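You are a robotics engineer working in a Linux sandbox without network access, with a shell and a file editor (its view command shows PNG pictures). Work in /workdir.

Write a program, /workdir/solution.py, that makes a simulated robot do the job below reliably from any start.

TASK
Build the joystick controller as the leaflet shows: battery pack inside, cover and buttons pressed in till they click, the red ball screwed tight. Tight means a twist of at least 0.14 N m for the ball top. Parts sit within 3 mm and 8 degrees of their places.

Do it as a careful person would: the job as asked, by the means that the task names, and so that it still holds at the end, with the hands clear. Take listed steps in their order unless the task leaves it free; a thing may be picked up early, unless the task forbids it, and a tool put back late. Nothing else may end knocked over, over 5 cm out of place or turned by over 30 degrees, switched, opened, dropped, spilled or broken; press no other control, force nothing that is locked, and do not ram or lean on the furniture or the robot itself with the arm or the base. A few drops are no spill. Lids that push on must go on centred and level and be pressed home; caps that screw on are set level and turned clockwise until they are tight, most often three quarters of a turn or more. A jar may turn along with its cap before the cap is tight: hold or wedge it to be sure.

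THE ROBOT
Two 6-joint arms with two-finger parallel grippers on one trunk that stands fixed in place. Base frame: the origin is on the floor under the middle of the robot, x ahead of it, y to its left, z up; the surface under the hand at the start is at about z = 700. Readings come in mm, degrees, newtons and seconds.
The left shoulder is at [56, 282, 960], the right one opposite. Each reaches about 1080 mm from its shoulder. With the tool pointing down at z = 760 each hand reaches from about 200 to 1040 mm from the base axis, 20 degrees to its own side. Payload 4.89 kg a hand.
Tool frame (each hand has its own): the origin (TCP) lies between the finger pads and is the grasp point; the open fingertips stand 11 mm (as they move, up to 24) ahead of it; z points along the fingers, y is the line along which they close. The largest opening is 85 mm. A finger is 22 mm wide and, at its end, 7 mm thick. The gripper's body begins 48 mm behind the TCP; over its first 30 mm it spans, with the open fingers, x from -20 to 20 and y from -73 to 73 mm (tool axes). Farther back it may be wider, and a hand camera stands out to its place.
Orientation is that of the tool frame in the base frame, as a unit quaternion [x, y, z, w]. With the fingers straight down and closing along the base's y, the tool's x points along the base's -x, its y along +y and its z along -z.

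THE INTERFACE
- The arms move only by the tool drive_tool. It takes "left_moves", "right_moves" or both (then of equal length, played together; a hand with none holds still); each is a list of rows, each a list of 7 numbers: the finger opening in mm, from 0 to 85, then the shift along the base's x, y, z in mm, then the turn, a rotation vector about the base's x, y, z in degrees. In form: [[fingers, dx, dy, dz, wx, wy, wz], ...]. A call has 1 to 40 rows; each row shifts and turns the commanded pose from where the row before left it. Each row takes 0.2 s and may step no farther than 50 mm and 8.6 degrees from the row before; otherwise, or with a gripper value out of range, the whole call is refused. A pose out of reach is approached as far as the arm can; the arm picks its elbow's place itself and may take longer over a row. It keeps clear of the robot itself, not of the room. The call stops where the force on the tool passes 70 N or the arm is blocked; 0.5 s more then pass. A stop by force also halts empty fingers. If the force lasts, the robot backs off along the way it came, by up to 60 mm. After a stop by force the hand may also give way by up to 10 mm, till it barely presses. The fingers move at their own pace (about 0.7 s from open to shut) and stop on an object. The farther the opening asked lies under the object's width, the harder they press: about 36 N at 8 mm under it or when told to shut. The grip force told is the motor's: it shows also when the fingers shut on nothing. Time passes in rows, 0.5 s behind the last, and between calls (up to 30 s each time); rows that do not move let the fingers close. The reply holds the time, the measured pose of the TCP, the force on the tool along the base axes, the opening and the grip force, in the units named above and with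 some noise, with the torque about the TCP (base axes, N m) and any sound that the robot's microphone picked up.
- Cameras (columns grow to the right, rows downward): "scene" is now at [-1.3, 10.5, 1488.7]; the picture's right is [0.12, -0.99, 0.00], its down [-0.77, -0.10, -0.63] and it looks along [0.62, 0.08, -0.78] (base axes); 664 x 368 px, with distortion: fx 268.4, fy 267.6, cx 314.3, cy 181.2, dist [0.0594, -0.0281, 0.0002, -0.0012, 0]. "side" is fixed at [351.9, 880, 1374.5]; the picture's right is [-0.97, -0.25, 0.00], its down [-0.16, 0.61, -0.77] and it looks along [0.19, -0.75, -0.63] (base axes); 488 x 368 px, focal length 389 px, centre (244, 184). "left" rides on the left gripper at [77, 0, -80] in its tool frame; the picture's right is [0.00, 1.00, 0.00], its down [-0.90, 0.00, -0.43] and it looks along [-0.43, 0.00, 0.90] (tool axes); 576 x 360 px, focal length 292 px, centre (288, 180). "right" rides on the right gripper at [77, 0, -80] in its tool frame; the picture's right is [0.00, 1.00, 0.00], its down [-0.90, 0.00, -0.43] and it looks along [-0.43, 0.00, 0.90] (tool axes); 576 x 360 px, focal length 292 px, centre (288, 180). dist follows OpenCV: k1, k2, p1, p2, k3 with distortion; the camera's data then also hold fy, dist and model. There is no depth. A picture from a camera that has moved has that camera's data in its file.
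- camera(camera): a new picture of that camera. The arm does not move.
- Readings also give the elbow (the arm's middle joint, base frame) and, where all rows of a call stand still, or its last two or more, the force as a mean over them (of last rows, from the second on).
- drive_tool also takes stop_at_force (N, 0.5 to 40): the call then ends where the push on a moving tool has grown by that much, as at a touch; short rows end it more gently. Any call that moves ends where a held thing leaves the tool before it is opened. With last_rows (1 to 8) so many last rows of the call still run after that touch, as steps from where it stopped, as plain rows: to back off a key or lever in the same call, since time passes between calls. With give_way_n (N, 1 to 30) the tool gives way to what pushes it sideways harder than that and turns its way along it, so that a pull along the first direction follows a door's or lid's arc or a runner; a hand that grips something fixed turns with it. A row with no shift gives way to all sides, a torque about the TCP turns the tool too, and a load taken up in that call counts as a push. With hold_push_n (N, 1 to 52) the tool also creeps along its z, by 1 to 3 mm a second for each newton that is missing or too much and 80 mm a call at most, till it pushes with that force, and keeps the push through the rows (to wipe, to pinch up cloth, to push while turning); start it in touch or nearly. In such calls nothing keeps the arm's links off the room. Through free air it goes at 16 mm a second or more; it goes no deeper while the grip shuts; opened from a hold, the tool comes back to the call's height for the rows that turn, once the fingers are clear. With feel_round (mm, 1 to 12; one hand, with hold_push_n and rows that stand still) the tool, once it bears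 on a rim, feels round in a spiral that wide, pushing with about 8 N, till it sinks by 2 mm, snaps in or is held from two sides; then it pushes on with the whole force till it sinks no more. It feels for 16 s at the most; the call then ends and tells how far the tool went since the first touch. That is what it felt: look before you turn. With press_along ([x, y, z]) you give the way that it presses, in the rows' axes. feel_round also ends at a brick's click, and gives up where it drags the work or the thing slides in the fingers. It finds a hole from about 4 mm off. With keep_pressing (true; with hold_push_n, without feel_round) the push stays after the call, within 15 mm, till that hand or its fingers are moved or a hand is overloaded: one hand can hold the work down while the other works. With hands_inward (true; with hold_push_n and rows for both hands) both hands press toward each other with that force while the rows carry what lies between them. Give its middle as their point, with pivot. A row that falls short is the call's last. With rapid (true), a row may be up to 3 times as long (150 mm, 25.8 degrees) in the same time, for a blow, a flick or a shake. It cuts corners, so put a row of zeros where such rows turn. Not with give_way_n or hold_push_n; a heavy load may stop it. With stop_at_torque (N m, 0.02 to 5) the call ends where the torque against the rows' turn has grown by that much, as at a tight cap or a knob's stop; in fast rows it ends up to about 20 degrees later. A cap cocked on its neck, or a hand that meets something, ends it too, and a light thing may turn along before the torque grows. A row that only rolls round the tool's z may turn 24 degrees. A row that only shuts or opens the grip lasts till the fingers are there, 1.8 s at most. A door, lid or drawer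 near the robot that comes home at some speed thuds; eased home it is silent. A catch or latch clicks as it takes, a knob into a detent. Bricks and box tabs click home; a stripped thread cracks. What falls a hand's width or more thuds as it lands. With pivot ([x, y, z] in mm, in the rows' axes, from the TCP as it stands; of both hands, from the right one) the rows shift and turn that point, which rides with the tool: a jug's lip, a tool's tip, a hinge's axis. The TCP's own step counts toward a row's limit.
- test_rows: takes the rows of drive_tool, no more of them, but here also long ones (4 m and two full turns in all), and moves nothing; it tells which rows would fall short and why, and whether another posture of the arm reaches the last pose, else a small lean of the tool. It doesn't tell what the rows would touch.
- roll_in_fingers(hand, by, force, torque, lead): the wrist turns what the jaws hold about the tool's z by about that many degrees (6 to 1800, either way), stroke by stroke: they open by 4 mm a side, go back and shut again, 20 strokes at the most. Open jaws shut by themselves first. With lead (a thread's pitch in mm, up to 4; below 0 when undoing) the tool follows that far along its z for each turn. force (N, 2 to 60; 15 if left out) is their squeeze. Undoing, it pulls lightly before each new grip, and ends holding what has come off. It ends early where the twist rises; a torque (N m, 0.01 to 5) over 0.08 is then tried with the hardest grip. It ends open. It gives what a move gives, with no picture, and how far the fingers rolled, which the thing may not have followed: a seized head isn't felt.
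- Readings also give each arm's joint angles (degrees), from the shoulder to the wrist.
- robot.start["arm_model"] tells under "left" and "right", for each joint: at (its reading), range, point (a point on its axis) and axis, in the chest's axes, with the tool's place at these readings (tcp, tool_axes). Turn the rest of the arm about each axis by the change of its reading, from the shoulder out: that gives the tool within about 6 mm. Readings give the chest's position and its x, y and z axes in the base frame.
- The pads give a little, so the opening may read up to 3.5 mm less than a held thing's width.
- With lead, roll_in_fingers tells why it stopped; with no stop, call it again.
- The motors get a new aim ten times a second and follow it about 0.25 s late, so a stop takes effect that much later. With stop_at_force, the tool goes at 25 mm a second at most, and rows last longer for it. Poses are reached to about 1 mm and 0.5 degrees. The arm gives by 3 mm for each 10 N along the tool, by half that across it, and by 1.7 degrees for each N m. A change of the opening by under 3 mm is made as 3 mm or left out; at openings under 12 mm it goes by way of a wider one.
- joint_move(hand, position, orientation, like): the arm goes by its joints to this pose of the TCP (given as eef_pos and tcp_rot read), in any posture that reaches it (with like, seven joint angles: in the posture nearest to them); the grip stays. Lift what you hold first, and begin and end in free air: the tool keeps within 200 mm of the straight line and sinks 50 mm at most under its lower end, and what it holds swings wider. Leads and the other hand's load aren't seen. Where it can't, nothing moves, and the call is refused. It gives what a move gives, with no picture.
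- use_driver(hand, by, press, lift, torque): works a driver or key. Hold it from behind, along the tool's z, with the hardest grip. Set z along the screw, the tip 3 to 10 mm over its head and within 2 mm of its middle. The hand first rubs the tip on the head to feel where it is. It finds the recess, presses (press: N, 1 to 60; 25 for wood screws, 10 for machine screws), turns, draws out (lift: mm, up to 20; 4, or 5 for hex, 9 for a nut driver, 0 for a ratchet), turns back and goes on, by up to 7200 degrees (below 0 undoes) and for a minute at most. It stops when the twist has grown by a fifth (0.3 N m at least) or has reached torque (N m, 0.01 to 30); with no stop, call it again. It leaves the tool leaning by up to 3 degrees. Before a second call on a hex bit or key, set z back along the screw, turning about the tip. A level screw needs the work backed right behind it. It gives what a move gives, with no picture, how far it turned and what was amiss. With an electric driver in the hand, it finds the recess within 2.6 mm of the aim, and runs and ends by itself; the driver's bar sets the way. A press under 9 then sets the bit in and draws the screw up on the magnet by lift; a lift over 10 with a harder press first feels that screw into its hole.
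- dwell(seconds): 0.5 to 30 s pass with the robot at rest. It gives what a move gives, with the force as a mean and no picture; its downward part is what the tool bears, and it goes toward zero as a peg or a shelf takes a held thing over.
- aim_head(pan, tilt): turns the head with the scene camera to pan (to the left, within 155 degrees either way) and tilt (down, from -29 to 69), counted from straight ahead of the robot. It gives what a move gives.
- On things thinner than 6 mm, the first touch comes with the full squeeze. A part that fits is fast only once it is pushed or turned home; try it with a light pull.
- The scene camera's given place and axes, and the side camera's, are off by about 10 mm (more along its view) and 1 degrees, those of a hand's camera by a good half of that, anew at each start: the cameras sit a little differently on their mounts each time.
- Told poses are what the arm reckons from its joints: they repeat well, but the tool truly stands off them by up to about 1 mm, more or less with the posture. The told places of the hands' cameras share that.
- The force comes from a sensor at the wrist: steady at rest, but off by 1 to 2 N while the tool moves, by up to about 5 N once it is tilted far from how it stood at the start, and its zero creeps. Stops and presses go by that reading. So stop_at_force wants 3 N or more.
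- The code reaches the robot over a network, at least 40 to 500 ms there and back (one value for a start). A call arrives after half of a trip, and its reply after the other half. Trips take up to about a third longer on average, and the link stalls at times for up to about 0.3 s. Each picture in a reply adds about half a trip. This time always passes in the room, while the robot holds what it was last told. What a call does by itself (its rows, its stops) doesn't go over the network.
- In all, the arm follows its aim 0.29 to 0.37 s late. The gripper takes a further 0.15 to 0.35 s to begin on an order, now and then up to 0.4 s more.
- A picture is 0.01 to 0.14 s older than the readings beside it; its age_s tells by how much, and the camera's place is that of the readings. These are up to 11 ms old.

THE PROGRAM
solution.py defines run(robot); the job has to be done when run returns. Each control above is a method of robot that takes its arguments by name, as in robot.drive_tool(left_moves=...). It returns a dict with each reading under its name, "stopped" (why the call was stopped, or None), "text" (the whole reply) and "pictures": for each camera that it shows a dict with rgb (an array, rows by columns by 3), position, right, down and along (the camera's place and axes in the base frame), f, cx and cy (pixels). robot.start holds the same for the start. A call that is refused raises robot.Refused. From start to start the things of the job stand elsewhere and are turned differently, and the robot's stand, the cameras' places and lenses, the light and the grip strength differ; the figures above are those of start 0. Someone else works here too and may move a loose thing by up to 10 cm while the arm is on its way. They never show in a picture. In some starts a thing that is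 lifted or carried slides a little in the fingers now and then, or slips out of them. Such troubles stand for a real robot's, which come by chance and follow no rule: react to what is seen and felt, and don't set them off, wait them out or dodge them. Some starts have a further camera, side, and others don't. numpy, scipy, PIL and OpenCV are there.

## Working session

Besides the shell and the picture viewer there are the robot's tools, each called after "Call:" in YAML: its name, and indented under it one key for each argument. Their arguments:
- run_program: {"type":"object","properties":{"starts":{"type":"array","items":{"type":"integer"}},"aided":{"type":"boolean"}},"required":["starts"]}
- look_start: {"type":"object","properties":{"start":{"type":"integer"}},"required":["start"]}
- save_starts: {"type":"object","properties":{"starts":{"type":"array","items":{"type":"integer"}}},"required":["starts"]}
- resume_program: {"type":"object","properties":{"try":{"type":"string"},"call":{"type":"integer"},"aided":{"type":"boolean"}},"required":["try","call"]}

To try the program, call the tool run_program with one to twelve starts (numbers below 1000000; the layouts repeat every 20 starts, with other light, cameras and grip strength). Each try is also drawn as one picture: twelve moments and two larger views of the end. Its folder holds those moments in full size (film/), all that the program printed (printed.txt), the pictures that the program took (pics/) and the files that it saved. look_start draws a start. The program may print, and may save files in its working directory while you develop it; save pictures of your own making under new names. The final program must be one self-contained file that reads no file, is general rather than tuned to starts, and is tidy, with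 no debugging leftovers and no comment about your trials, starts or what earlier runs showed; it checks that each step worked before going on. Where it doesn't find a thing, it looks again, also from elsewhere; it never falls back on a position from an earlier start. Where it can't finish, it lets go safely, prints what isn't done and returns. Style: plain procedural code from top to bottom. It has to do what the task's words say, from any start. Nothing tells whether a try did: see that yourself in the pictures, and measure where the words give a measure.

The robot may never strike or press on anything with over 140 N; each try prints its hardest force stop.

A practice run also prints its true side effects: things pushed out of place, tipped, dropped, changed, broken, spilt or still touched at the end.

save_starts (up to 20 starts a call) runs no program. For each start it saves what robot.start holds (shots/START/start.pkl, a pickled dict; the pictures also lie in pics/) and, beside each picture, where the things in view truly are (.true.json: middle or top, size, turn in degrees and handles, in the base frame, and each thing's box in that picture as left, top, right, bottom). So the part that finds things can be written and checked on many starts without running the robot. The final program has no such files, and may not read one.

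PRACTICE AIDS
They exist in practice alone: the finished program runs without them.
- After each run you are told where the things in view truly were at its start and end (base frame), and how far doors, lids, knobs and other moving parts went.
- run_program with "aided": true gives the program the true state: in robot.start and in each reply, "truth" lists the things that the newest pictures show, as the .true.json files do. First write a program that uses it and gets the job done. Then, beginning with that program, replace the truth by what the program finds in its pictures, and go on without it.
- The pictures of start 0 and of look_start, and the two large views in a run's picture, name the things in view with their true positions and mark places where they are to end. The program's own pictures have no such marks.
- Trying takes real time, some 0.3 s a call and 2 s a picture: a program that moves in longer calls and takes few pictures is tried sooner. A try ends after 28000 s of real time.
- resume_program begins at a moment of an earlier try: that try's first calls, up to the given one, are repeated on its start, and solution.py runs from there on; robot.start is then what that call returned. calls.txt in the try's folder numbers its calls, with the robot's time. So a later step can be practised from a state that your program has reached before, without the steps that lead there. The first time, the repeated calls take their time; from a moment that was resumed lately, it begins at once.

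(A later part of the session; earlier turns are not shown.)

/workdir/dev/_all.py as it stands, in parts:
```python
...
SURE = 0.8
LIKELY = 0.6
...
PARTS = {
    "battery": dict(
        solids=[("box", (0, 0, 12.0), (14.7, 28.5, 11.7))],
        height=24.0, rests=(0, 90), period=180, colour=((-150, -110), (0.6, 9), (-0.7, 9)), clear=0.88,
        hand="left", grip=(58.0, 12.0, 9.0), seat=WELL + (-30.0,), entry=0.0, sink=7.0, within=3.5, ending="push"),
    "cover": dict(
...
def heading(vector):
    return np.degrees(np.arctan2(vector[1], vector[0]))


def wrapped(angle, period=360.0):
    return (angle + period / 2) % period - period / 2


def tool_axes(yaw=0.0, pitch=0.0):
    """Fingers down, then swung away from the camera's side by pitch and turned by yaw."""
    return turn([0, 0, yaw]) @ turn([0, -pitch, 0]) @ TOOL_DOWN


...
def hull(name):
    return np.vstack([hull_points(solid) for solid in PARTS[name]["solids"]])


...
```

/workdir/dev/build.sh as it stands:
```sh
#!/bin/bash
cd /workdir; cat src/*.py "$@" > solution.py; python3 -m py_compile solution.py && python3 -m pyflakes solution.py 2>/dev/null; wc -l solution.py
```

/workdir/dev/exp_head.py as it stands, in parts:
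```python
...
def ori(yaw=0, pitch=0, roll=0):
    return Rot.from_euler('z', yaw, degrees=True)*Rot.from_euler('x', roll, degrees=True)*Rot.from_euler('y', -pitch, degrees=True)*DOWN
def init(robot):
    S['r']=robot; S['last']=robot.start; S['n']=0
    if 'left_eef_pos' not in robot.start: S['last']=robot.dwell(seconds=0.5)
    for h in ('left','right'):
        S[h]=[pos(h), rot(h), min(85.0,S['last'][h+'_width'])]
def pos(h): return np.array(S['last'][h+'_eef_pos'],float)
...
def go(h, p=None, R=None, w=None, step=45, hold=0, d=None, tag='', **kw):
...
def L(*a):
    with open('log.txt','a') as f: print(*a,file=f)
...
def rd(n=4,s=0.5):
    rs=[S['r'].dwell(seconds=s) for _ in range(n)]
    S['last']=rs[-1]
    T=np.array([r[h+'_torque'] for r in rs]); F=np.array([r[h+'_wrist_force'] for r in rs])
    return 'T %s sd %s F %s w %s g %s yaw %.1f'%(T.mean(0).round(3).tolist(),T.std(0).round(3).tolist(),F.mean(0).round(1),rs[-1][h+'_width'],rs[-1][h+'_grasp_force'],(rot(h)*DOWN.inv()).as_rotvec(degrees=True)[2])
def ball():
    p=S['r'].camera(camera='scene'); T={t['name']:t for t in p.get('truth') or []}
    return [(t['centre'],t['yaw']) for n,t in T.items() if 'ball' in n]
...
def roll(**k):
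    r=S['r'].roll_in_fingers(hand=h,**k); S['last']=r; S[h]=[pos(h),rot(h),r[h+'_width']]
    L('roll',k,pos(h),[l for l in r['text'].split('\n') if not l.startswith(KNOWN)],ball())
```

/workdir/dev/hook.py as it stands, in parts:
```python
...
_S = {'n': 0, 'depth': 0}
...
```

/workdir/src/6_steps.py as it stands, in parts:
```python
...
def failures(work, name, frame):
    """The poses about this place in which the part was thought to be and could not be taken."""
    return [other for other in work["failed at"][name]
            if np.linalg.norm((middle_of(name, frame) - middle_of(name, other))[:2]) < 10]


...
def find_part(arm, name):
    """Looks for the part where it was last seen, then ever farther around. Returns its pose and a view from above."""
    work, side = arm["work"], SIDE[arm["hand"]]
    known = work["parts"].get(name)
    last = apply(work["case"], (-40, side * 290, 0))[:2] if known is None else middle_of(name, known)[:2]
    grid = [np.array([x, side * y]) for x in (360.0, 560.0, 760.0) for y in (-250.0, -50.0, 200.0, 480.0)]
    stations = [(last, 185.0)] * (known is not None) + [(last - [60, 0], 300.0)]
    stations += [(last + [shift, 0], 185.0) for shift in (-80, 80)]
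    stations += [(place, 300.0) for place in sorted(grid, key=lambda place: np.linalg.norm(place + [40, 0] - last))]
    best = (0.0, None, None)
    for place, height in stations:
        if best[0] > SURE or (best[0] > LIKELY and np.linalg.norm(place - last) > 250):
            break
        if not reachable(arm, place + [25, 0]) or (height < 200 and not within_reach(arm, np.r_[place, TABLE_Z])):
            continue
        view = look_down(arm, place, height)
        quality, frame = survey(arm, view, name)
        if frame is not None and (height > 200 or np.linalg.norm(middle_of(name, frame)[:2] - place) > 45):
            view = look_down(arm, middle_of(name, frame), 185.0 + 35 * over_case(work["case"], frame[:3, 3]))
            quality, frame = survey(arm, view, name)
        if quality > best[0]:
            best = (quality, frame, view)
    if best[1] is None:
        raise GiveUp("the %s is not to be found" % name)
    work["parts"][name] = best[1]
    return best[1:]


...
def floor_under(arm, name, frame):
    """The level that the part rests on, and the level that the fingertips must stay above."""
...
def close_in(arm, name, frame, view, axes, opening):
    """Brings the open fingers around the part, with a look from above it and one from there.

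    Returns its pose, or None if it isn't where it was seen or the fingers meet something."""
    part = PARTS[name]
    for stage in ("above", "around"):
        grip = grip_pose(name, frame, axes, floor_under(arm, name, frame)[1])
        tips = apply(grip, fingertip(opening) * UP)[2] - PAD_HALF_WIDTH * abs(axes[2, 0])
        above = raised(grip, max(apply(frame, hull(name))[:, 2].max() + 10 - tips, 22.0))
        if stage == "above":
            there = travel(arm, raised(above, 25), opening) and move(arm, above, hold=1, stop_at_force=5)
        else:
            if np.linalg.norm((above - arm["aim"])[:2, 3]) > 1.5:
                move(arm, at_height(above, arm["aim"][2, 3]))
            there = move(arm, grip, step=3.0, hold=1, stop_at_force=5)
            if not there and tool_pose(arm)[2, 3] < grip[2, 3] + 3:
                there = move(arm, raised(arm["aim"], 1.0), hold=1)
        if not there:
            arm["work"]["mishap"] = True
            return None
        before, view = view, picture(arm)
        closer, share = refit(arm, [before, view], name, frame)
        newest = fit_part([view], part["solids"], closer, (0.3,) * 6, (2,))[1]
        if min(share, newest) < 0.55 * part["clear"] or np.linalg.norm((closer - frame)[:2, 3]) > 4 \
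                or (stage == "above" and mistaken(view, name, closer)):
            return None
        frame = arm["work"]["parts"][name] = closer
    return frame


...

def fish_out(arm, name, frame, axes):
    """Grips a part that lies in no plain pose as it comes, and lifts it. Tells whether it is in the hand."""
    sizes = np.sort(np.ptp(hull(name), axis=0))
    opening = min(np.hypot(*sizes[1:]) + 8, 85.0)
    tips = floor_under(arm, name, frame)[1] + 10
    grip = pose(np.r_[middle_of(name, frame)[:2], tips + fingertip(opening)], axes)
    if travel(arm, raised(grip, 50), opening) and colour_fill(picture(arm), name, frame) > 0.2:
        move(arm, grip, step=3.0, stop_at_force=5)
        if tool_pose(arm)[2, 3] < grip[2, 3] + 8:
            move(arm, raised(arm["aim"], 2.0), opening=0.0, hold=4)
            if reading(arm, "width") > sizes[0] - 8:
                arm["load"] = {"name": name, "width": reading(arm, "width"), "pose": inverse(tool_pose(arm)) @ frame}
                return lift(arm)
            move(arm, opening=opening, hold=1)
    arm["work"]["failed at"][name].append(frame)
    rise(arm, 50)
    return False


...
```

View /workdir/pics/c.png

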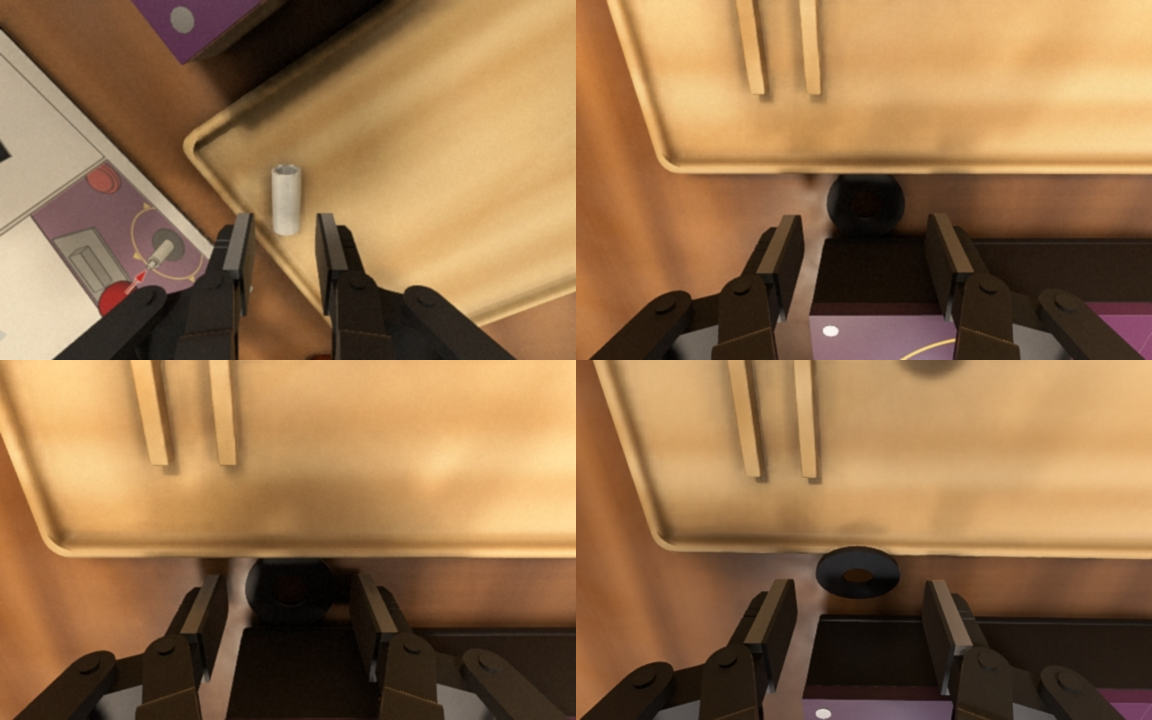

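```bash
cd /workdir && for r in 020_start10 020_start14; do sed -n '/> fit_in  ball/,/< fit_in/p' runs/$r/log.txt | sed -n '/> lead_in/,$p' | sed 's/ \+/ /g; s/array//g' | cut -c1-330 | grep -v 'case P' ; echo; done
```

```text
 > lead_in 
 . drive l (25.0, ([-0.5, -1.3, 34.1, 0.2, -0.2, 0.3])) at [688.3, 305.5, 834.6] F [0.7, -0.4, -0.5] w 34.5 t 1464.9
 . drive l (25.0, ([ 26. , -178.9, -0. , -0.2, -0. , -0.3])) at [713.6, 126.5, 834.1] F [0.6, -0.2, 0.4] w 34.5 t 1467.6
 picture 357 [([713.0, 126.0, 825.0], 178.0, 3)]
 < check_grip ball P[ 0.2 0. 26.3] z[-0. 0. -1.] y0.0 
 < track_case = True
 . drive l (25.0, ([ 0.2, -0.2, -11. , 0. , 0. , 0. ])) at [714.2, 126.5, 823.3] F [0.9, -0.2, 0.2] w 34.5 t 1469.5
 . drive l (25.0, ([0.7, 0.8, 0. , 0. , 0. , 0. ])) at [714.9, 126.7, 823.1] F [1.1, -0.1, 0.3] w 34.5 t 1470.8
 . drive l (25.0, ([0.2, 0.7, 0. , 0. , 0. , 0. ])) at [715.0, 127.3, 823.3] F [1.0, -0.4, 0.1] w 34.5 t 1472.0
 . drive l (25.0, ([0.1, 0.3, 0. , 0. , 0. , 0. ])) at [715.0, 127.3, 823.2] F [1.2, -0.3, 0.2] w 34.5 t 1473.2
 . drive l (25.0, ([0.1, 0.3, 0. , 0. , 0. , 0. ])) at [714.9, 128.6, 823.1] F [0.9, -0.4, 0.3] w 34.5 t 1474.4
 . drive l (25.0, ([ 0., 0., -9., 0., 0., 0.])) {'stop_at_force': 4} at [714.6, 128.6, 818.9] F [1.0, -0.4, 0.6] w 34.8 t 1476.1
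 < lead_in = True
 > screw_down None
 . drive l (25.0, ([0., 0., 0., 0., 0., 0.])) {'hold_push_n': 5} at [714.6, 128.6, 818.9] F [-3.5, 0.5, 5.2] w 34.8 t 1477.7
 . roll_ l None {'hand': 'left', 'by': 720, 'force': 20, 'torque': 0.2, 'lead': 1.0} at [714.9, 128.5, 817.5] F [0.5, -0.2, 0.3] w 51.3 t 1530.8 fingers rolled: 720.0 strokes: 6
 . roll_ l None {'hand': 'left', 'by': 720, 'force': 20, 'torque': 0.2, 'lead': 1.0} at [714.2, 128.4, 816.4] F [0.4, -0.7, -0.1] w 51.3 t 1585.5 fingers rolled: 720.0 strokes: 6
 . roll_ l None {'hand': 'left', 'by': 720, 'force': 20, 'torque': 0.2, 'lead': 1.0} at [714.5, 128.5, 814.7] F [0.6, -0.1, -0.1] w 51.3 t 1639.8 fingers rolled: 657.0 strokes: 6 stopped: the twist at the wrist rose to the torque asked for
 < screw_down = True
 > tighten 
 . drive l (50.0, ([0., 0., 0., 0., 0., 0.])) at [714.5, 128.5, 814.7] F [1.0, -0.2, -0.2] w 51.3 t 1640.8
 . drive l (50.0, ([ 0. , 0. , -2.1, -2.3, 0. , 135.1])) at [714.6, 128.4, 813.1] F [0.8, -0.7, 0.1] w 51.3 t 1645.4
 . drive l (0.0, ([0., 0., 0., 0., 0., 0.])) at [714.5, 128.6, 813.3] F [0.5, 0.4, 0.4] w 34.8 t 1647.4
 . drive l (0.0, ([ 0., 0., 0., 0., 0., -50.])) {'stop_at_torque': 0.45} at [714.5, 128.6, 813.2] F [1.1, 0.0, 0.2] w 33.9 t 1652.6 stopped in row 14 (left hand): the torque grew by the amount asked; the commanded pose is now the measured one
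 . drive l (0.0, ([ 0., 0., 0., 0., 0., -8.])) at [714.5, 128.6, 813.1] F [0.8, -0.3, -0.2] w 34.8 t 1654.4
 < tighten = True
 . drive l (55.0, ([0., 0., 0., 0., 0., 0.])) at [714.5, 128.6, 813.1] F [0.4, -0.3, 0.0] w 55.1 t 1656.2
 . drive l (55.0, ([ 0. , 0. , 44.9, 0. , 0. , 0. ])) at [714.6, 128.7, 858.3] F [0.7, -0.5, -0.3] w 55.1 t 1657.7
 > sits ball
 . drive l (60.0, ([ 0.5, -0.8, 24.3, 0.2, -0.1, 0.8])) at [715.0, 127.5, 882.9] F [0.7, -0.6, -0.3] w 60.0 t 1658.9
 picture 358 [([715.0, 128.0, 803.0], 177.0, 0)]
 < track_case = True
 < sits = 2.15
 < fit_in = None

 > lead_in 
 . drive l (25.0, ([ 0.6, 1.9, 35.3, 0.1, 0.1, -0.1])) at [588.1, 328.2, 838.2] F [0.0, 0.7, 0.0] w 34.9 t 847.6
 . drive l (25.0, ([ 28.1, -198.3, -0. , -0.1, -0.1, 0.1])) at [615.8, 130.0, 838.1] F [-0.4, 1.0, 0.3] w 34.9 t 850.4
 picture 176 [([615.0, 130.0, 826.0], -180.0, 1)]
 < check_grip ball P[ 0.8 -0. 27.5] z[-0. 0. -1.] y0.0 
 < track_case = True
 . drive l (25.0, ([ -0.1, -0.2, -11. , 0. , 0. , 0.1])) at [615.8, 130.0, 827.0] F [-0.2, 0.7, -0.4] w 34.9 t 852.2
 . drive l (25.0, ([-0.2, -1.5, 0. , 0. , 0. , 0. ])) at [615.8, 128.0, 827.2] F [0.3, 0.8, -0.3] w 34.9 t 853.4
 . drive l (25.0, ([ 0., 0., -9., 0., 0., 0.])) {'stop_at_force': 4} at [615.3, 128.1, 820.7] F [0.8, 1.3, 0.8] w 34.9 t 855.4
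 < lead_in = True
 > screw_down None
 . drive l (25.0, ([0., 0., 0., 0., 0., 0.])) {'hold_push_n': 5} at [615.3, 128.1, 820.7] F [-0.1, 1.7, 5.0] w 34.9 t 856.9
 . roll_ l None {'hand': 'left', 'by': 720, 'force': 20, 'torque': 0.2, 'lead': 1.0} at [615.3, 128.0, 819.8] F [-0.3, 1.2, -0.3] w 51.2 t 910.0 fingers rolled: 720.0 strokes: 6
 . roll_ l None {'hand': 'left', 'by': 720, 'force': 20, 'torque': 0.2, 'lead': 1.0} at [614.7, 127.9, 818.6] F [-0.1, 0.5, -0.3] w 51.2 t 966.7 fingers rolled: 720.0 strokes: 6
 . roll_ l None {'hand': 'left', 'by': 720, 'force': 20, 'torque': 0.2, 'lead': 1.0} at [615.0, 127.6, 817.9] F [-0.5, 1.2, 0.3] w 51.2 t 1022.3 fingers rolled: 720.0 strokes: 6
 . roll_ l None {'hand': 'left', 'by': 720, 'force': 20, 'torque': 0.2, 'lead': 1.0} at [615.4, 127.2, 816.9] F [-0.3, 0.5, 0.0] w 50.9 t 1062.2 fingers rolled: 379.0 strokes: 5 stopped: the twist at the wrist rose to the torque asked for
 < screw_down = True
 > tighten 
 . drive l (50.0, ([0., 0., 0., 0., 0., 0.])) at [615.4, 127.2, 816.9] F [-0.1, 1.0, 0.3] w 50.9 t 1063.2
 . drive l (50.0, ([ 0. , 0. , -3.4, -1.8, -1.5, 71.6])) at [615.5, 127.0, 814.0] F [-0.2, 1.7, -0.1] w 50.9 t 1066.2
 . drive l (0.0, ([0., 0., 0., 0., 0., 0.])) at [614.9, 128.2, 814.2] F [-0.1, 5.3, 1.6] w 34.6 t 1068.2
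 . drive l (0.0, ([ 0., 0., 0., 0., 0., -50.])) {'stop_at_torque': 0.45} at [614.8, 128.1, 814.3] F [-0.4, 1.5, 0.0] w 33.9 t 1074.6 stopped in row 16 (left hand): the torque grew by the amount asked; the commanded pose is now the measured one
 . drive l (0.0, ([ 0., 0., 0., -0., -0., -8.])) at [614.8, 128.1, 814.3] F [-0.1, 1.6, 0.2] w 34.6 t 1076.4
 < tighten = True
 . drive l (55.0, ([0., 0., 0., 0., 0., 0.])) at [614.8, 128.1, 814.3] F [-0.2, 0.8, 0.7] w 54.7 t 1078.0
 . drive l (55.0, ([ 0., 0., 45., 0., 0., 0.])) at [614.5, 128.3, 859.0] F [0.2, 0.6, -0.5] w 54.7 t 1079.4
 > sits ball
 . drive l (60.0, ([-0. , -0.2, 24. , -0.2, 0.1, 4.4])) at [614.5, 128.1, 883.0] F [0.8, 1.0, -0.3] w 59.5 t 1081.2
 picture 177 [([615.0, 128.0, 802.0], 123.0, 0)]
 < track_case = True
 < sits = -0.53
 < fit_in = None
```

```bash
cd /workdir
tail -16 runs/020_start10/calls.txt | cut -c1-150; for r in runs/009* runs/010* runs/018* runs/020*; do echo $r $(grep -h -o 'rolled: [0-9.]*' $r/log.txt $r/printed.txt 2>/dev/null| cut -d' ' -f2 | tr '\n' ' ') $(grep -h -A0 'stop_at_torque' $r/log.txt 2>/dev/null| grep -o 'in row [0-9]*') $(grep -h '< sits' $r/log.txt 2>/dev/null| tail -1); done; cat dev/exp_head.py
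```

```text
940 1474.4 s drive_tool
941 1476.1 s drive_tool
942 1477.7 s drive_tool
943 1530.8 s roll_in_fingers
944 1585.5 s roll_in_fingers
945 1639.8 s roll_in_fingers
946 1640.8 s drive_tool
947 1645.4 s drive_tool
948 1647.4 s drive_tool
949 1652.6 s drive_tool
950 1654.4 s drive_tool
951 1656.2 s drive_tool
952 1657.7 s drive_tool
953 1658.9 s drive_tool
954 1659.1 s camera
955 1662.4 s drive_tool
runs/009_start1 360.0
runs/009_start2 360.0
runs/009_start3 360.0
runs/009_start4 360.0
runs/009_start5 360.0
runs/009_start6 360.0
runs/010_start10 360.0
runs/010_start11 360.0
runs/010_start12 360.0
runs/010_start13 360.0
runs/010_start14 360.0
runs/010_start7 360.0
runs/010_start8 360.0
runs/010_start9 360.0
runs/018_start0 720.0 720.0 720.0 390.0 in row 16 < sits = 0.01
runs/018_start12 720.0 720.0 720.0 378.0 in row 16 < sits = -0.19
runs/018_start13 720.0 720.0 720.0 396.0 in row 14 < sits = -0.39
runs/018_start15 720.0 720.0 720.0 404.0 in row 13 < sits = -0.20
runs/018_start2 720.0 720.0 720.0 383.0 in row 7 < sits = -0.74
runs/018_start3 720.0 720.0 720.0 390.0 in row 16 < sits = -0.28
runs/018_start6 720.0 720.0 720.0 376.0 in row 16 < sits = -0.52
runs/018_start8 720.0 720.0 720.0 374.0 in row 16 < sits = -0.46
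runs/020_start10 720.0 720.0 657.0 in row 14 < sits = 2.15
runs/020_start14 720.0 720.0 720.0 379.0 in row 16 < sits = -0.53
runs/020_start3 720.0 720.0 720.0 383.0 in row 16 < sits = -0.35
import numpy as np, cv2, pickle
from scipy.spatial.transform import Rotation as Rot
np.set_printoptions(suppress=True,precision=2,linewidth=150)
DOWN = Rot.from_quat([0,1,0,0])
S = {}
def ori(yaw=0, pitch=0, roll=0):
    return Rot.from_euler('z', yaw, degrees=True)*Rot.from_euler('x', roll, degrees=True)*Rot.from_euler('y', -pitch, degrees=True)*DOWN
def init(robot):
    S['r']=robot; S['last']=robot.start; S['n']=0
    if 'left_eef_pos' not in robot.start: S['last']=robot.dwell(seconds=0.5)
    for h in ('left','right'):
        S[h]=[pos(h), rot(h), min(85.0,S['last'][h+'_width'])]
def pos(h): return np.array(S['last'][h+'_eef_pos'],float)
def rot(h): return Rot.from_quat(S['last'][h+'_tcp_rot'])
KNOWN=('t:','left_','right_','chest','head','left joints','right joints')
def show(h,r,tag=''):
    extra=[l for l in r['text'].split('\n') if not l.startswith(KNOWN) and 'changed by as much' not in l]
    print(tag,h,'at',r[h+'_eef_pos'],'F',r[h+'_wrist_force'],'T',r[h+'_torque'],'w',r[h+'_width'],r[h+'_grasp_force'],'t',r['t'],(r['stopped'] or '')[:18],extra or '')
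def go(h, p=None, R=None, w=None, step=45, hold=0, d=None, tag='', **kw):
    p0,R0,w0=S[h]
    if d is not None: p=p0+d
    p=p0 if p is None else np.array(p,float); R=R0 if R is None else R; w=w0 if w is None else w
    d=p-p0; rv=(R*R0.inv()).as_rotvec(degrees=True)
    n=int(max(1,np.ceil(np.linalg.norm(d)/step),np.ceil(np.linalg.norm(rv)/8)))
    rows=[[float(w)]+list(map(float,d/n))+list(map(float,rv/n))]*n+[[float(w),0,0,0,0,0,0]]*hold
    r=S['r'].drive_tool(**{h+'_moves':rows},**kw)
    S[h]=[p,R,w]; S['last']=r
    if r['stopped'] or 'hold_push_n' in kw or np.linalg.norm(pos(h)-p)>4:
        S[h][0]=pos(h); S[h][1]=rot(h)
    show(h,r,tag+' '+str(np.round(p,1)))
    return r
def exact(h,p,R=None,**kw):
    go(h,p,R,hold=1,**kw)
    for i in range(3):
        e=np.array(p)-pos(h)
        if np.abs(e[:2]).max()<0.45 and abs(e[2])<1: break
        go(h,d=e*(0.7 if np.abs(e).max()<2 else 1),hold=1,tag='  fix')
def snap(h,name,cam=None):
    r=S['last']; p=S['r'].camera(camera=cam or h); h=cam if cam in('left','right') else h
    pickle.dump(dict(pic=p['pictures'][cam or h],pos=r[h+'_eef_pos'],rot=r[h+'_tcp_rot'],w=r[h+'_width'],truth=p.get('truth'),all={k:v for k,v in r.items() if k not in('pictures','truth')}),open(name+'.pkl','wb'))
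    return {t['name']:t for t in p.get('truth') or []}
def tell(T,n):
    t=T.get(n); print('   TRUTH',n,t and (t['centre'],t['yaw'],t['tilt'],t['foot_top_z']))
def campose(h,c,R):
    return np.array(c,float)-R.apply([77,0,-80])
def view(h,target,dist,yaw,pitch,name,dv=0,w=None):
    R=ori(yaw,pitch)
    a=R.apply([-0.43,0,0.903]); dn=R.apply([-0.903,0,-0.43])
    c=np.array(target,float)-a*dist+dn*dv
    r=go(h,campose(h,c,R),R,w=w,hold=2)
    return snap(h,name)
def tip(w): return 11+np.sqrt(57.5**2-(37-(85-w)/2)**2)-44
def L(*a):
    with open('log.txt','a') as f: print(*a,file=f)
h='left'
def rd(n=4,s=0.5):
    rs=[S['r'].dwell(seconds=s) for _ in range(n)]
    S['last']=rs[-1]
    T=np.array([r[h+'_torque'] for r in rs]); F=np.array([r[h+'_wrist_force'] for r in rs])
    return 'T %s sd %s F %s w %s g %s yaw %.1f'%(T.mean(0).round(3).tolist(),T.std(0).round(3).tolist(),F.mean(0).round(1),rs[-1][h+'_width'],rs[-1][h+'_grasp_force'],(rot(h)*DOWN.inv()).as_rotvec(degrees=True)[2])
def ball():
    p=S['r'].camera(camera='scene'); T={t['name']:t for t in p.get('truth') or []}
    return [(t['centre'],t['yaw']) for n,t in T.items() if 'ball' in n]
show=lambda *a,**k:None
def roll(**k):
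    r=S['r'].roll_in_fingers(hand=h,**k); S['last']=r; S[h]=[pos(h),rot(h),r[h+'_width']]
    L('roll',k,pos(h),[l for l in r['text'].split('\n') if not l.startswith(KNOWN)],ball())
```

```bash
cd /workdir && cat dev/exp_head.py > solution.py && cat >> solution.py <<'E'
def run(robot):
    init(robot)
    L('start',pos(h),rd(),ball())
    go(h,R=ori(40),w=55,hold=1)
    go(h,w=0,hold=2)
    L('grip',rd(),ball())
    for y in (35,30,25,20,10,0,-10):
        go(h,R=ori(y),hold=1)
        L(y,rd(),ball())
    go(h,w=55,hold=2)
    L('open',rd(),ball())
    for i in range(2):
        roll(by=360,force=20,torque=0.2,lead=1.0)
E
```

```text
(no output)
```

Call:
resume_program:
  try: "020_start10"
  call: 951
  aided: true

```text
start 10: the program ran to its end; ended at 1750 s after 64 calls; force stops 0; side effects: none; picture: runs/021_start10/film.png
truly, at the start (base frame, mm): battery pack middle [742.0, 307.0, 717.0], turned -91.0 degrees; lever sleeve middle [619.0, 463.0, 716.0], turned 8.0 degrees; dust washer middle [636.0, 270.0, 714.0], turned -91.0 degrees; red arcade button middle [691.0, -185.0, 721.0], turned -180.0 degrees; yellow arcade button middle [827.0, -265.0, 721.0], turned -180.0 degrees; green arcade button middle [759.0, -185.0, 721.0], turned 180.0 degrees; blue arcade button middle [759.0, -265.0, 721.0], turned 180.0 degrees; orange arcade button middle [691.0, -265.0, 721.0], turned -180.0 degrees; teal arcade button middle [623.0, -185.0, 721.0], turned -180.0 degrees; small white arcade button middle [623.0, -265.0, 721.0], turned 180.0 degrees; small pink arcade button middle [827.0, -185.0, 721.0], turned 180.0 degrees; battery cover middle [822.0, 305.0, 714.0], turned -91.0 degrees; ball top middle [689.0, 308.0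, 721.0], turned 179.0 degrees; button tray middle [725.0, -225.0, 706.0], turned -90.0 degrees; lever parts tray middle [727.0, 307.0, 708.0], turned -91.0 degrees; joystick controller case middle [740.0, 50.0, 748.0], turned -90.0 degrees
truly, at the end (base frame, mm): battery pack middle [808.0, 120.0, 735.0], turned -89.0 degrees; lever sleeve middle [845.0, 259.0, 712.0], turned 145.0 degrees; dust washer middle [714.0, 128.0, 754.0], turned -86.0 degrees; red arcade button middle [691.0, -185.0, 721.0], turned -180.0 degrees; yellow arcade button middle [827.0, -265.0, 721.0], turned -180.0 degrees; green arcade button middle [759.0, -185.0, 721.0], turned 180.0 degrees; blue arcade button middle [759.0, -265.0, 721.0], turned 180.0 degrees; orange arcade button middle [691.0, -265.0, 721.0], turned -180.0 degrees; teal arcade button middle [623.0, -185.0, 721.0], turned -180.0 degrees; small white arcade button middle [623.0, -265.0, 721.0], turned 180.0 degrees; small pink arcade button middle [827.0, -185.0, 721.0], turned 180.0 degrees; battery cover middle [808.0, 120.0, 758.0], turned -89.0 degrees; ball top middle [715.0, 128.0, 803.0], turned 179.0 degrees; joystick controller case middle [740.0, 50.0, 748.0], turned -90.0 degrees; lever parts tray middle [727.0, 307.0, 708.0], turned -91.0 degrees; joystick controller leaflet middle [998.0, 89.0, 833.0], turned -90.0 degrees
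```

```bash
cd /workdir; cat runs/021_start10/log.txt | cut -c1-330
```

```text
start [714.7 128.7 813.3] T [-0.002, 0.085, -0.053] sd [0.008, 0.03, 0.004] F [ 0.4 -0.1 -0.2] w 55.1 g 0.1 yaw -0.7 [([715.0, 128.0, 803.0], 177.0)]
grip T [0.042, 0.15, -0.04] sd [0.022, 0.012, 0.0] F [ 1.  -0.7  0.4] w 34.8 g 30.9 yaw 40.1 [([715.0, 128.0, 803.0], 177.0)]
35 T [-0.053, 0.12, 0.13] sd [0.013, 0.014, 0.035] F [ 0.7  0.2 -0.2] w 34.5 g 30.8 yaw 35.4 [([715.0, 128.0, 803.0], 177.0)]
30 T [0.045, 0.135, 0.218] sd [0.025, 0.021, 0.05] F [ 0.8 -0.6  0.2] w 33.9 g 30.8 yaw 30.7 [([715.0, 128.0, 803.0], 177.0)]
25 T [0.015, 0.128, 0.422] sd [0.009, 0.015, 0.019] F [ 0.7 -0.4  0.1] w 34.5 g 31.2 yaw 25.9 [([715.0, 128.0, 803.0], 177.0)]
20 T [0.025, 0.173, 0.31] sd [0.015, 0.008, 0.047] F [ 1.3 -0.6  0.1] w 34.8 g 31.0 yaw 20.6 [([715.0, 128.0, 803.0], 177.0)]
10 T [-0.005, 0.148, 0.132] sd [0.032, 0.026, 0.037] F [ 0.9 -0.2  0.2] w 34.5 g 31.0 yaw 10.4 [([715.0, 128.0, 803.0], 177.0)]
0 T [0.018, 0.115, 0.31] sd [0.023, 0.026, 0.05] F [ 0.6 -0.6 -0.2] w 34.8 g 30.5 yaw 0.8 [([715.0, 128.0, 803.0], 177.0)]
-10 T [0.048, 0.138, 0.16] sd [0.033, 0.011, 0.032] F [ 0.8 -0.5  0.3] w 34.5 g 30.7 yaw -9.5 [([715.0, 128.0, 803.0], 177.0)]
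open T [0.048, 0.138, -0.053] sd [0.011, 0.013, 0.004] F [ 0.8 -0.5  0.3] w 54.8 g 0.1 yaw -10.0 [([715.0, 128.0, 803.0], 177.0)]
roll {'by': 360, 'force': 20, 'torque': 0.2, 'lead': 1.0} [714.9 128.6 813.8] ['fingers rolled: 1.0', 'strokes: 2', 'stopped: the twist at the wrist rose to the torque asked for'] [([715.0, 128.0, 803.0], -180.0)]
roll {'by': 360, 'force': 20, 'torque': 0.2, 'lead': 1.0} [714.8 128.6 814. ] ['fingers rolled: 1.0', 'strokes: 2', 'stopped: the twist at the wrist rose to the torque asked for'] [([715.0, 128.0, 803.0], 179.0)]
```

```bash
cd /workdir && python3 - <<'E'
p='src/6_steps.py'; s=open(p).read()
def rep(a,b):
    global s
    assert s.count(a)==1,(s.count(a),a)
    s=s.replace(a,b)
rep('''    part = PARTS[name]
    for stage in ("above", "around"):''','''    part = PARTS[name]
    needed = 0.55 * part["clear"] * 0.6 ** min(len(failures(arm["work"], name, frame)), 2)
    for stage in ("above", "around"):''')
rep('''min(share, newest) < 0.55 * part["clear"] or''','''min(share, newest) < needed or''')
rep('''    best = (0.0, None, None)
    for place, height in stations:
        if best[0] > SURE or (best[0] > LIKELY and np.linalg.norm(place - last) > 250):
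            break
''','''    best = (0.0, None, None)
    for place, height in stations:
        retries = 0 if best[1] is None else min(len(failures(work, name, best[1])), 3)
        if best[0] + 0.15 * retries > (SURE if np.linalg.norm(place - last) < 250 else LIKELY):
            break
''')
rep('''def fish_out(arm, name, frame, axes):
    """Grips a part that lies in no plain pose as it comes, and lifts it. Tells whether it is in the hand."""
    sizes = np.sort(np.ptp(hull(name), axis=0))
    opening = min(np.hypot(*sizes[1:]) + 8, 85.0)
    tips = floor_under(arm, name, frame)[1] + 10
''','''def fish_out(arm, name, frame, axes):
    """Grips a part as it comes, above a tray's rim and a lying one by its ends, and lifts it.

    Tells whether it is in the hand."""
    sizes = np.sort(np.ptp(hull(name), axis=0))
    opening = min(np.hypot(*sizes[1:]) + 8, 85.0)
    if abs(frame[2, 2]) < 0.5:
        axes = tool_axes(wrapped(heading(frame[:3, 1]), 180))
    tips = floor_under(arm, name, frame)[1] + 8
''')
open(p,'w').write(s)
E
cat > dev/plan3.py <<'E'

ONLY = ['sleeve', 'ball']
PLAN = {}
_fit_in3 = fit_in
def fit_in(arm, name):
    if name == 'sleeve' and arm['work']['case'][0, 3] < 720: _S.setdefault('skip', set()).add(name); return
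    _fit_in3(arm, name)
E
dev/build.sh dev/hook.py dev/plan3.py dev/trouble.py
```

```text
1543 solution.py
```

Call:
run_program:
  starts: [10,14]
  aided: true

```text
start 10: the program ran to its end; ended at 350 s after 87 calls; force stops 0; side effects: none; picture: runs/022_start10/film.png
truly, at the start (base frame, mm): battery pack middle [742.0, 307.0, 717.0], turned -91.0 degrees; lever sleeve middle [619.0, 463.0, 716.0], turned 8.0 degrees; dust washer middle [636.0, 270.0, 714.0], turned -91.0 degrees; red arcade button middle [691.0, -185.0, 721.0], turned -180.0 degrees; yellow arcade button middle [827.0, -265.0, 721.0], turned -180.0 degrees; green arcade button middle [759.0, -185.0, 721.0], turned 180.0 degrees; blue arcade button middle [759.0, -265.0, 721.0], turned 180.0 degrees; orange arcade button middle [691.0, -265.0, 721.0], turned -180.0 degrees; teal arcade button middle [623.0, -185.0, 721.0], turned -180.0 degrees; small white arcade button middle [623.0, -265.0, 721.0], turned 180.0 degrees; small pink arcade button middle [827.0, -185.0, 721.0], turned 180.0 degrees; battery cover middle [822.0, 305.0, 714.0], turned -91.0 degrees; ball top middle [689.0, 308.0, 721.0], turned 179.0 degrees; button tray middle [725.0, -225.0, 706.0], turned -90.0 degrees; lever parts tray middle [727.0, 307.0, 708.0], turned -91.0 degrees; joystick controller case middle [740.0, 50.0, 748.0], turned -90.0 degrees
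truly, at the end (base frame, mm): battery pack middle [742.0, 307.0, 717.0], turned -91.0 degrees; lever sleeve middle [714.0, 128.0, 769.0], turned 13.0 degrees; dust washer middle [636.0, 270.0, 714.0], turned -91.0 degrees; red arcade button middle [691.0, -185.0, 721.0], turned -180.0 degrees; yellow arcade button middle [827.0, -265.0, 721.0], turned -180.0 degrees; green arcade button middle [759.0, -185.0, 721.0], turned 180.0 degrees; blue arcade button middle [759.0, -265.0, 721.0], turned 180.0 degrees; orange arcade button middle [691.0, -265.0, 721.0], turned -180.0 degrees; teal arcade button middle [623.0, -185.0, 721.0], turned -180.0 degrees; small white arcade button middle [623.0, -265.0, 721.0], turned 180.0 degrees; small pink arcade button middle [827.0, -185.0, 721.0], turned 180.0 degrees; battery cover middle [822.0, 305.0, 714.0], turned -91.0 degrees; ball top middle [714.0, 128.0, 802.0], turned 122.0 degrees; lever parts tray middle [727.0, 307.0, 708.0], turned -91.0 degrees
The controller is built.
cpu 7 s, pictures 21

start 14: the program ran to its end; ended at 279 s after 73 calls; force stops 0; side effects: none; picture: runs/022_start14/film.png
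truly, at the start (base frame, mm): battery pack middle [640.0, 325.0, 717.0], turned -90.0 degrees; lever sleeve middle [500.0, 472.0, 716.0], turned -147.0 degrees; dust washer middle [535.0, 285.0, 714.0], turned -90.0 degrees; red arcade button middle [589.0, -179.0, 721.0], turned -177.0 degrees; yellow arcade button middle [728.0, -253.0, 721.0], turned -177.0 degrees; green arcade button middle [657.0, -176.0, 721.0], turned -177.0 degrees; blue arcade button middle [660.0, -256.0, 721.0], turned -177.0 degrees; orange arcade button middle [593.0, -259.0, 721.0], turned -177.0 degrees; teal arcade button middle [521.0, -182.0, 721.0], turned -177.0 degrees; small white arcade button middle [525.0, -262.0, 721.0], turned -177.0 degrees; small pink arcade button middle [725.0, -173.0, 721.0], turned -177.0 degrees; battery cover middle [720.0, 325.0, 714.0], turned -90.0 degrees; ball top middle [587.0, 325.0, 721.0], turned -180.0 degrees; lever parts tray middle [625.0, 325.0, 708.0], turned -90.0 degrees; game chip middle [810.0, 400.0, 703.0], turned 90.0 degrees; game chip middle [911.0, 500.0, 837.0], turned 91.0 degrees
truly, at the end (base frame, mm): battery pack middle [640.0, 325.0, 717.0], turned -90.0 degrees; lever sleeve middle [500.0, 472.0, 716.0], turned -147.0 degrees; dust washer middle [535.0, 285.0, 714.0], turned -90.0 degrees; red arcade button middle [589.0, -179.0, 721.0], turned -177.0 degrees; yellow arcade button middle [728.0, -253.0, 721.0], turned -177.0 degrees; green arcade button middle [657.0, -176.0, 721.0], turned -177.0 degrees; blue arcade button middle [660.0, -256.0, 721.0], turned -177.0 degrees; orange arcade button middle [593.0, -259.0, 721.0], turned -177.0 degrees; teal arcade button middle [521.0, -182.0, 721.0],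 turned -177.0 degrees; small white arcade button middle [525.0, -262.0, 721.0], turned -177.0 degrees; small pink arcade button middle [725.0, -173.0, 721.0], turned -177.0 degrees; battery cover middle [720.0, 325.0, 714.0], turned -90.0 degrees; ball top middle [614.0, 127.0, 803.0], turned 174.0 degrees; lever parts tray middle [625.0, 325.0, 708.0], turned -90.0 degrees; game chip middle [810.0, 520.0, 703.0], turned 90.0 degrees; game chip middle [810.0, 480.0, 703.0], turned 90.0 degrees
The controller is built.
cpu 5 s, pictures 19
```

```bash
cd /workdir
dev/build.sh dev/hook.py; cp -r src src_023; nproc
```

```text
1506 solution.py
2
```

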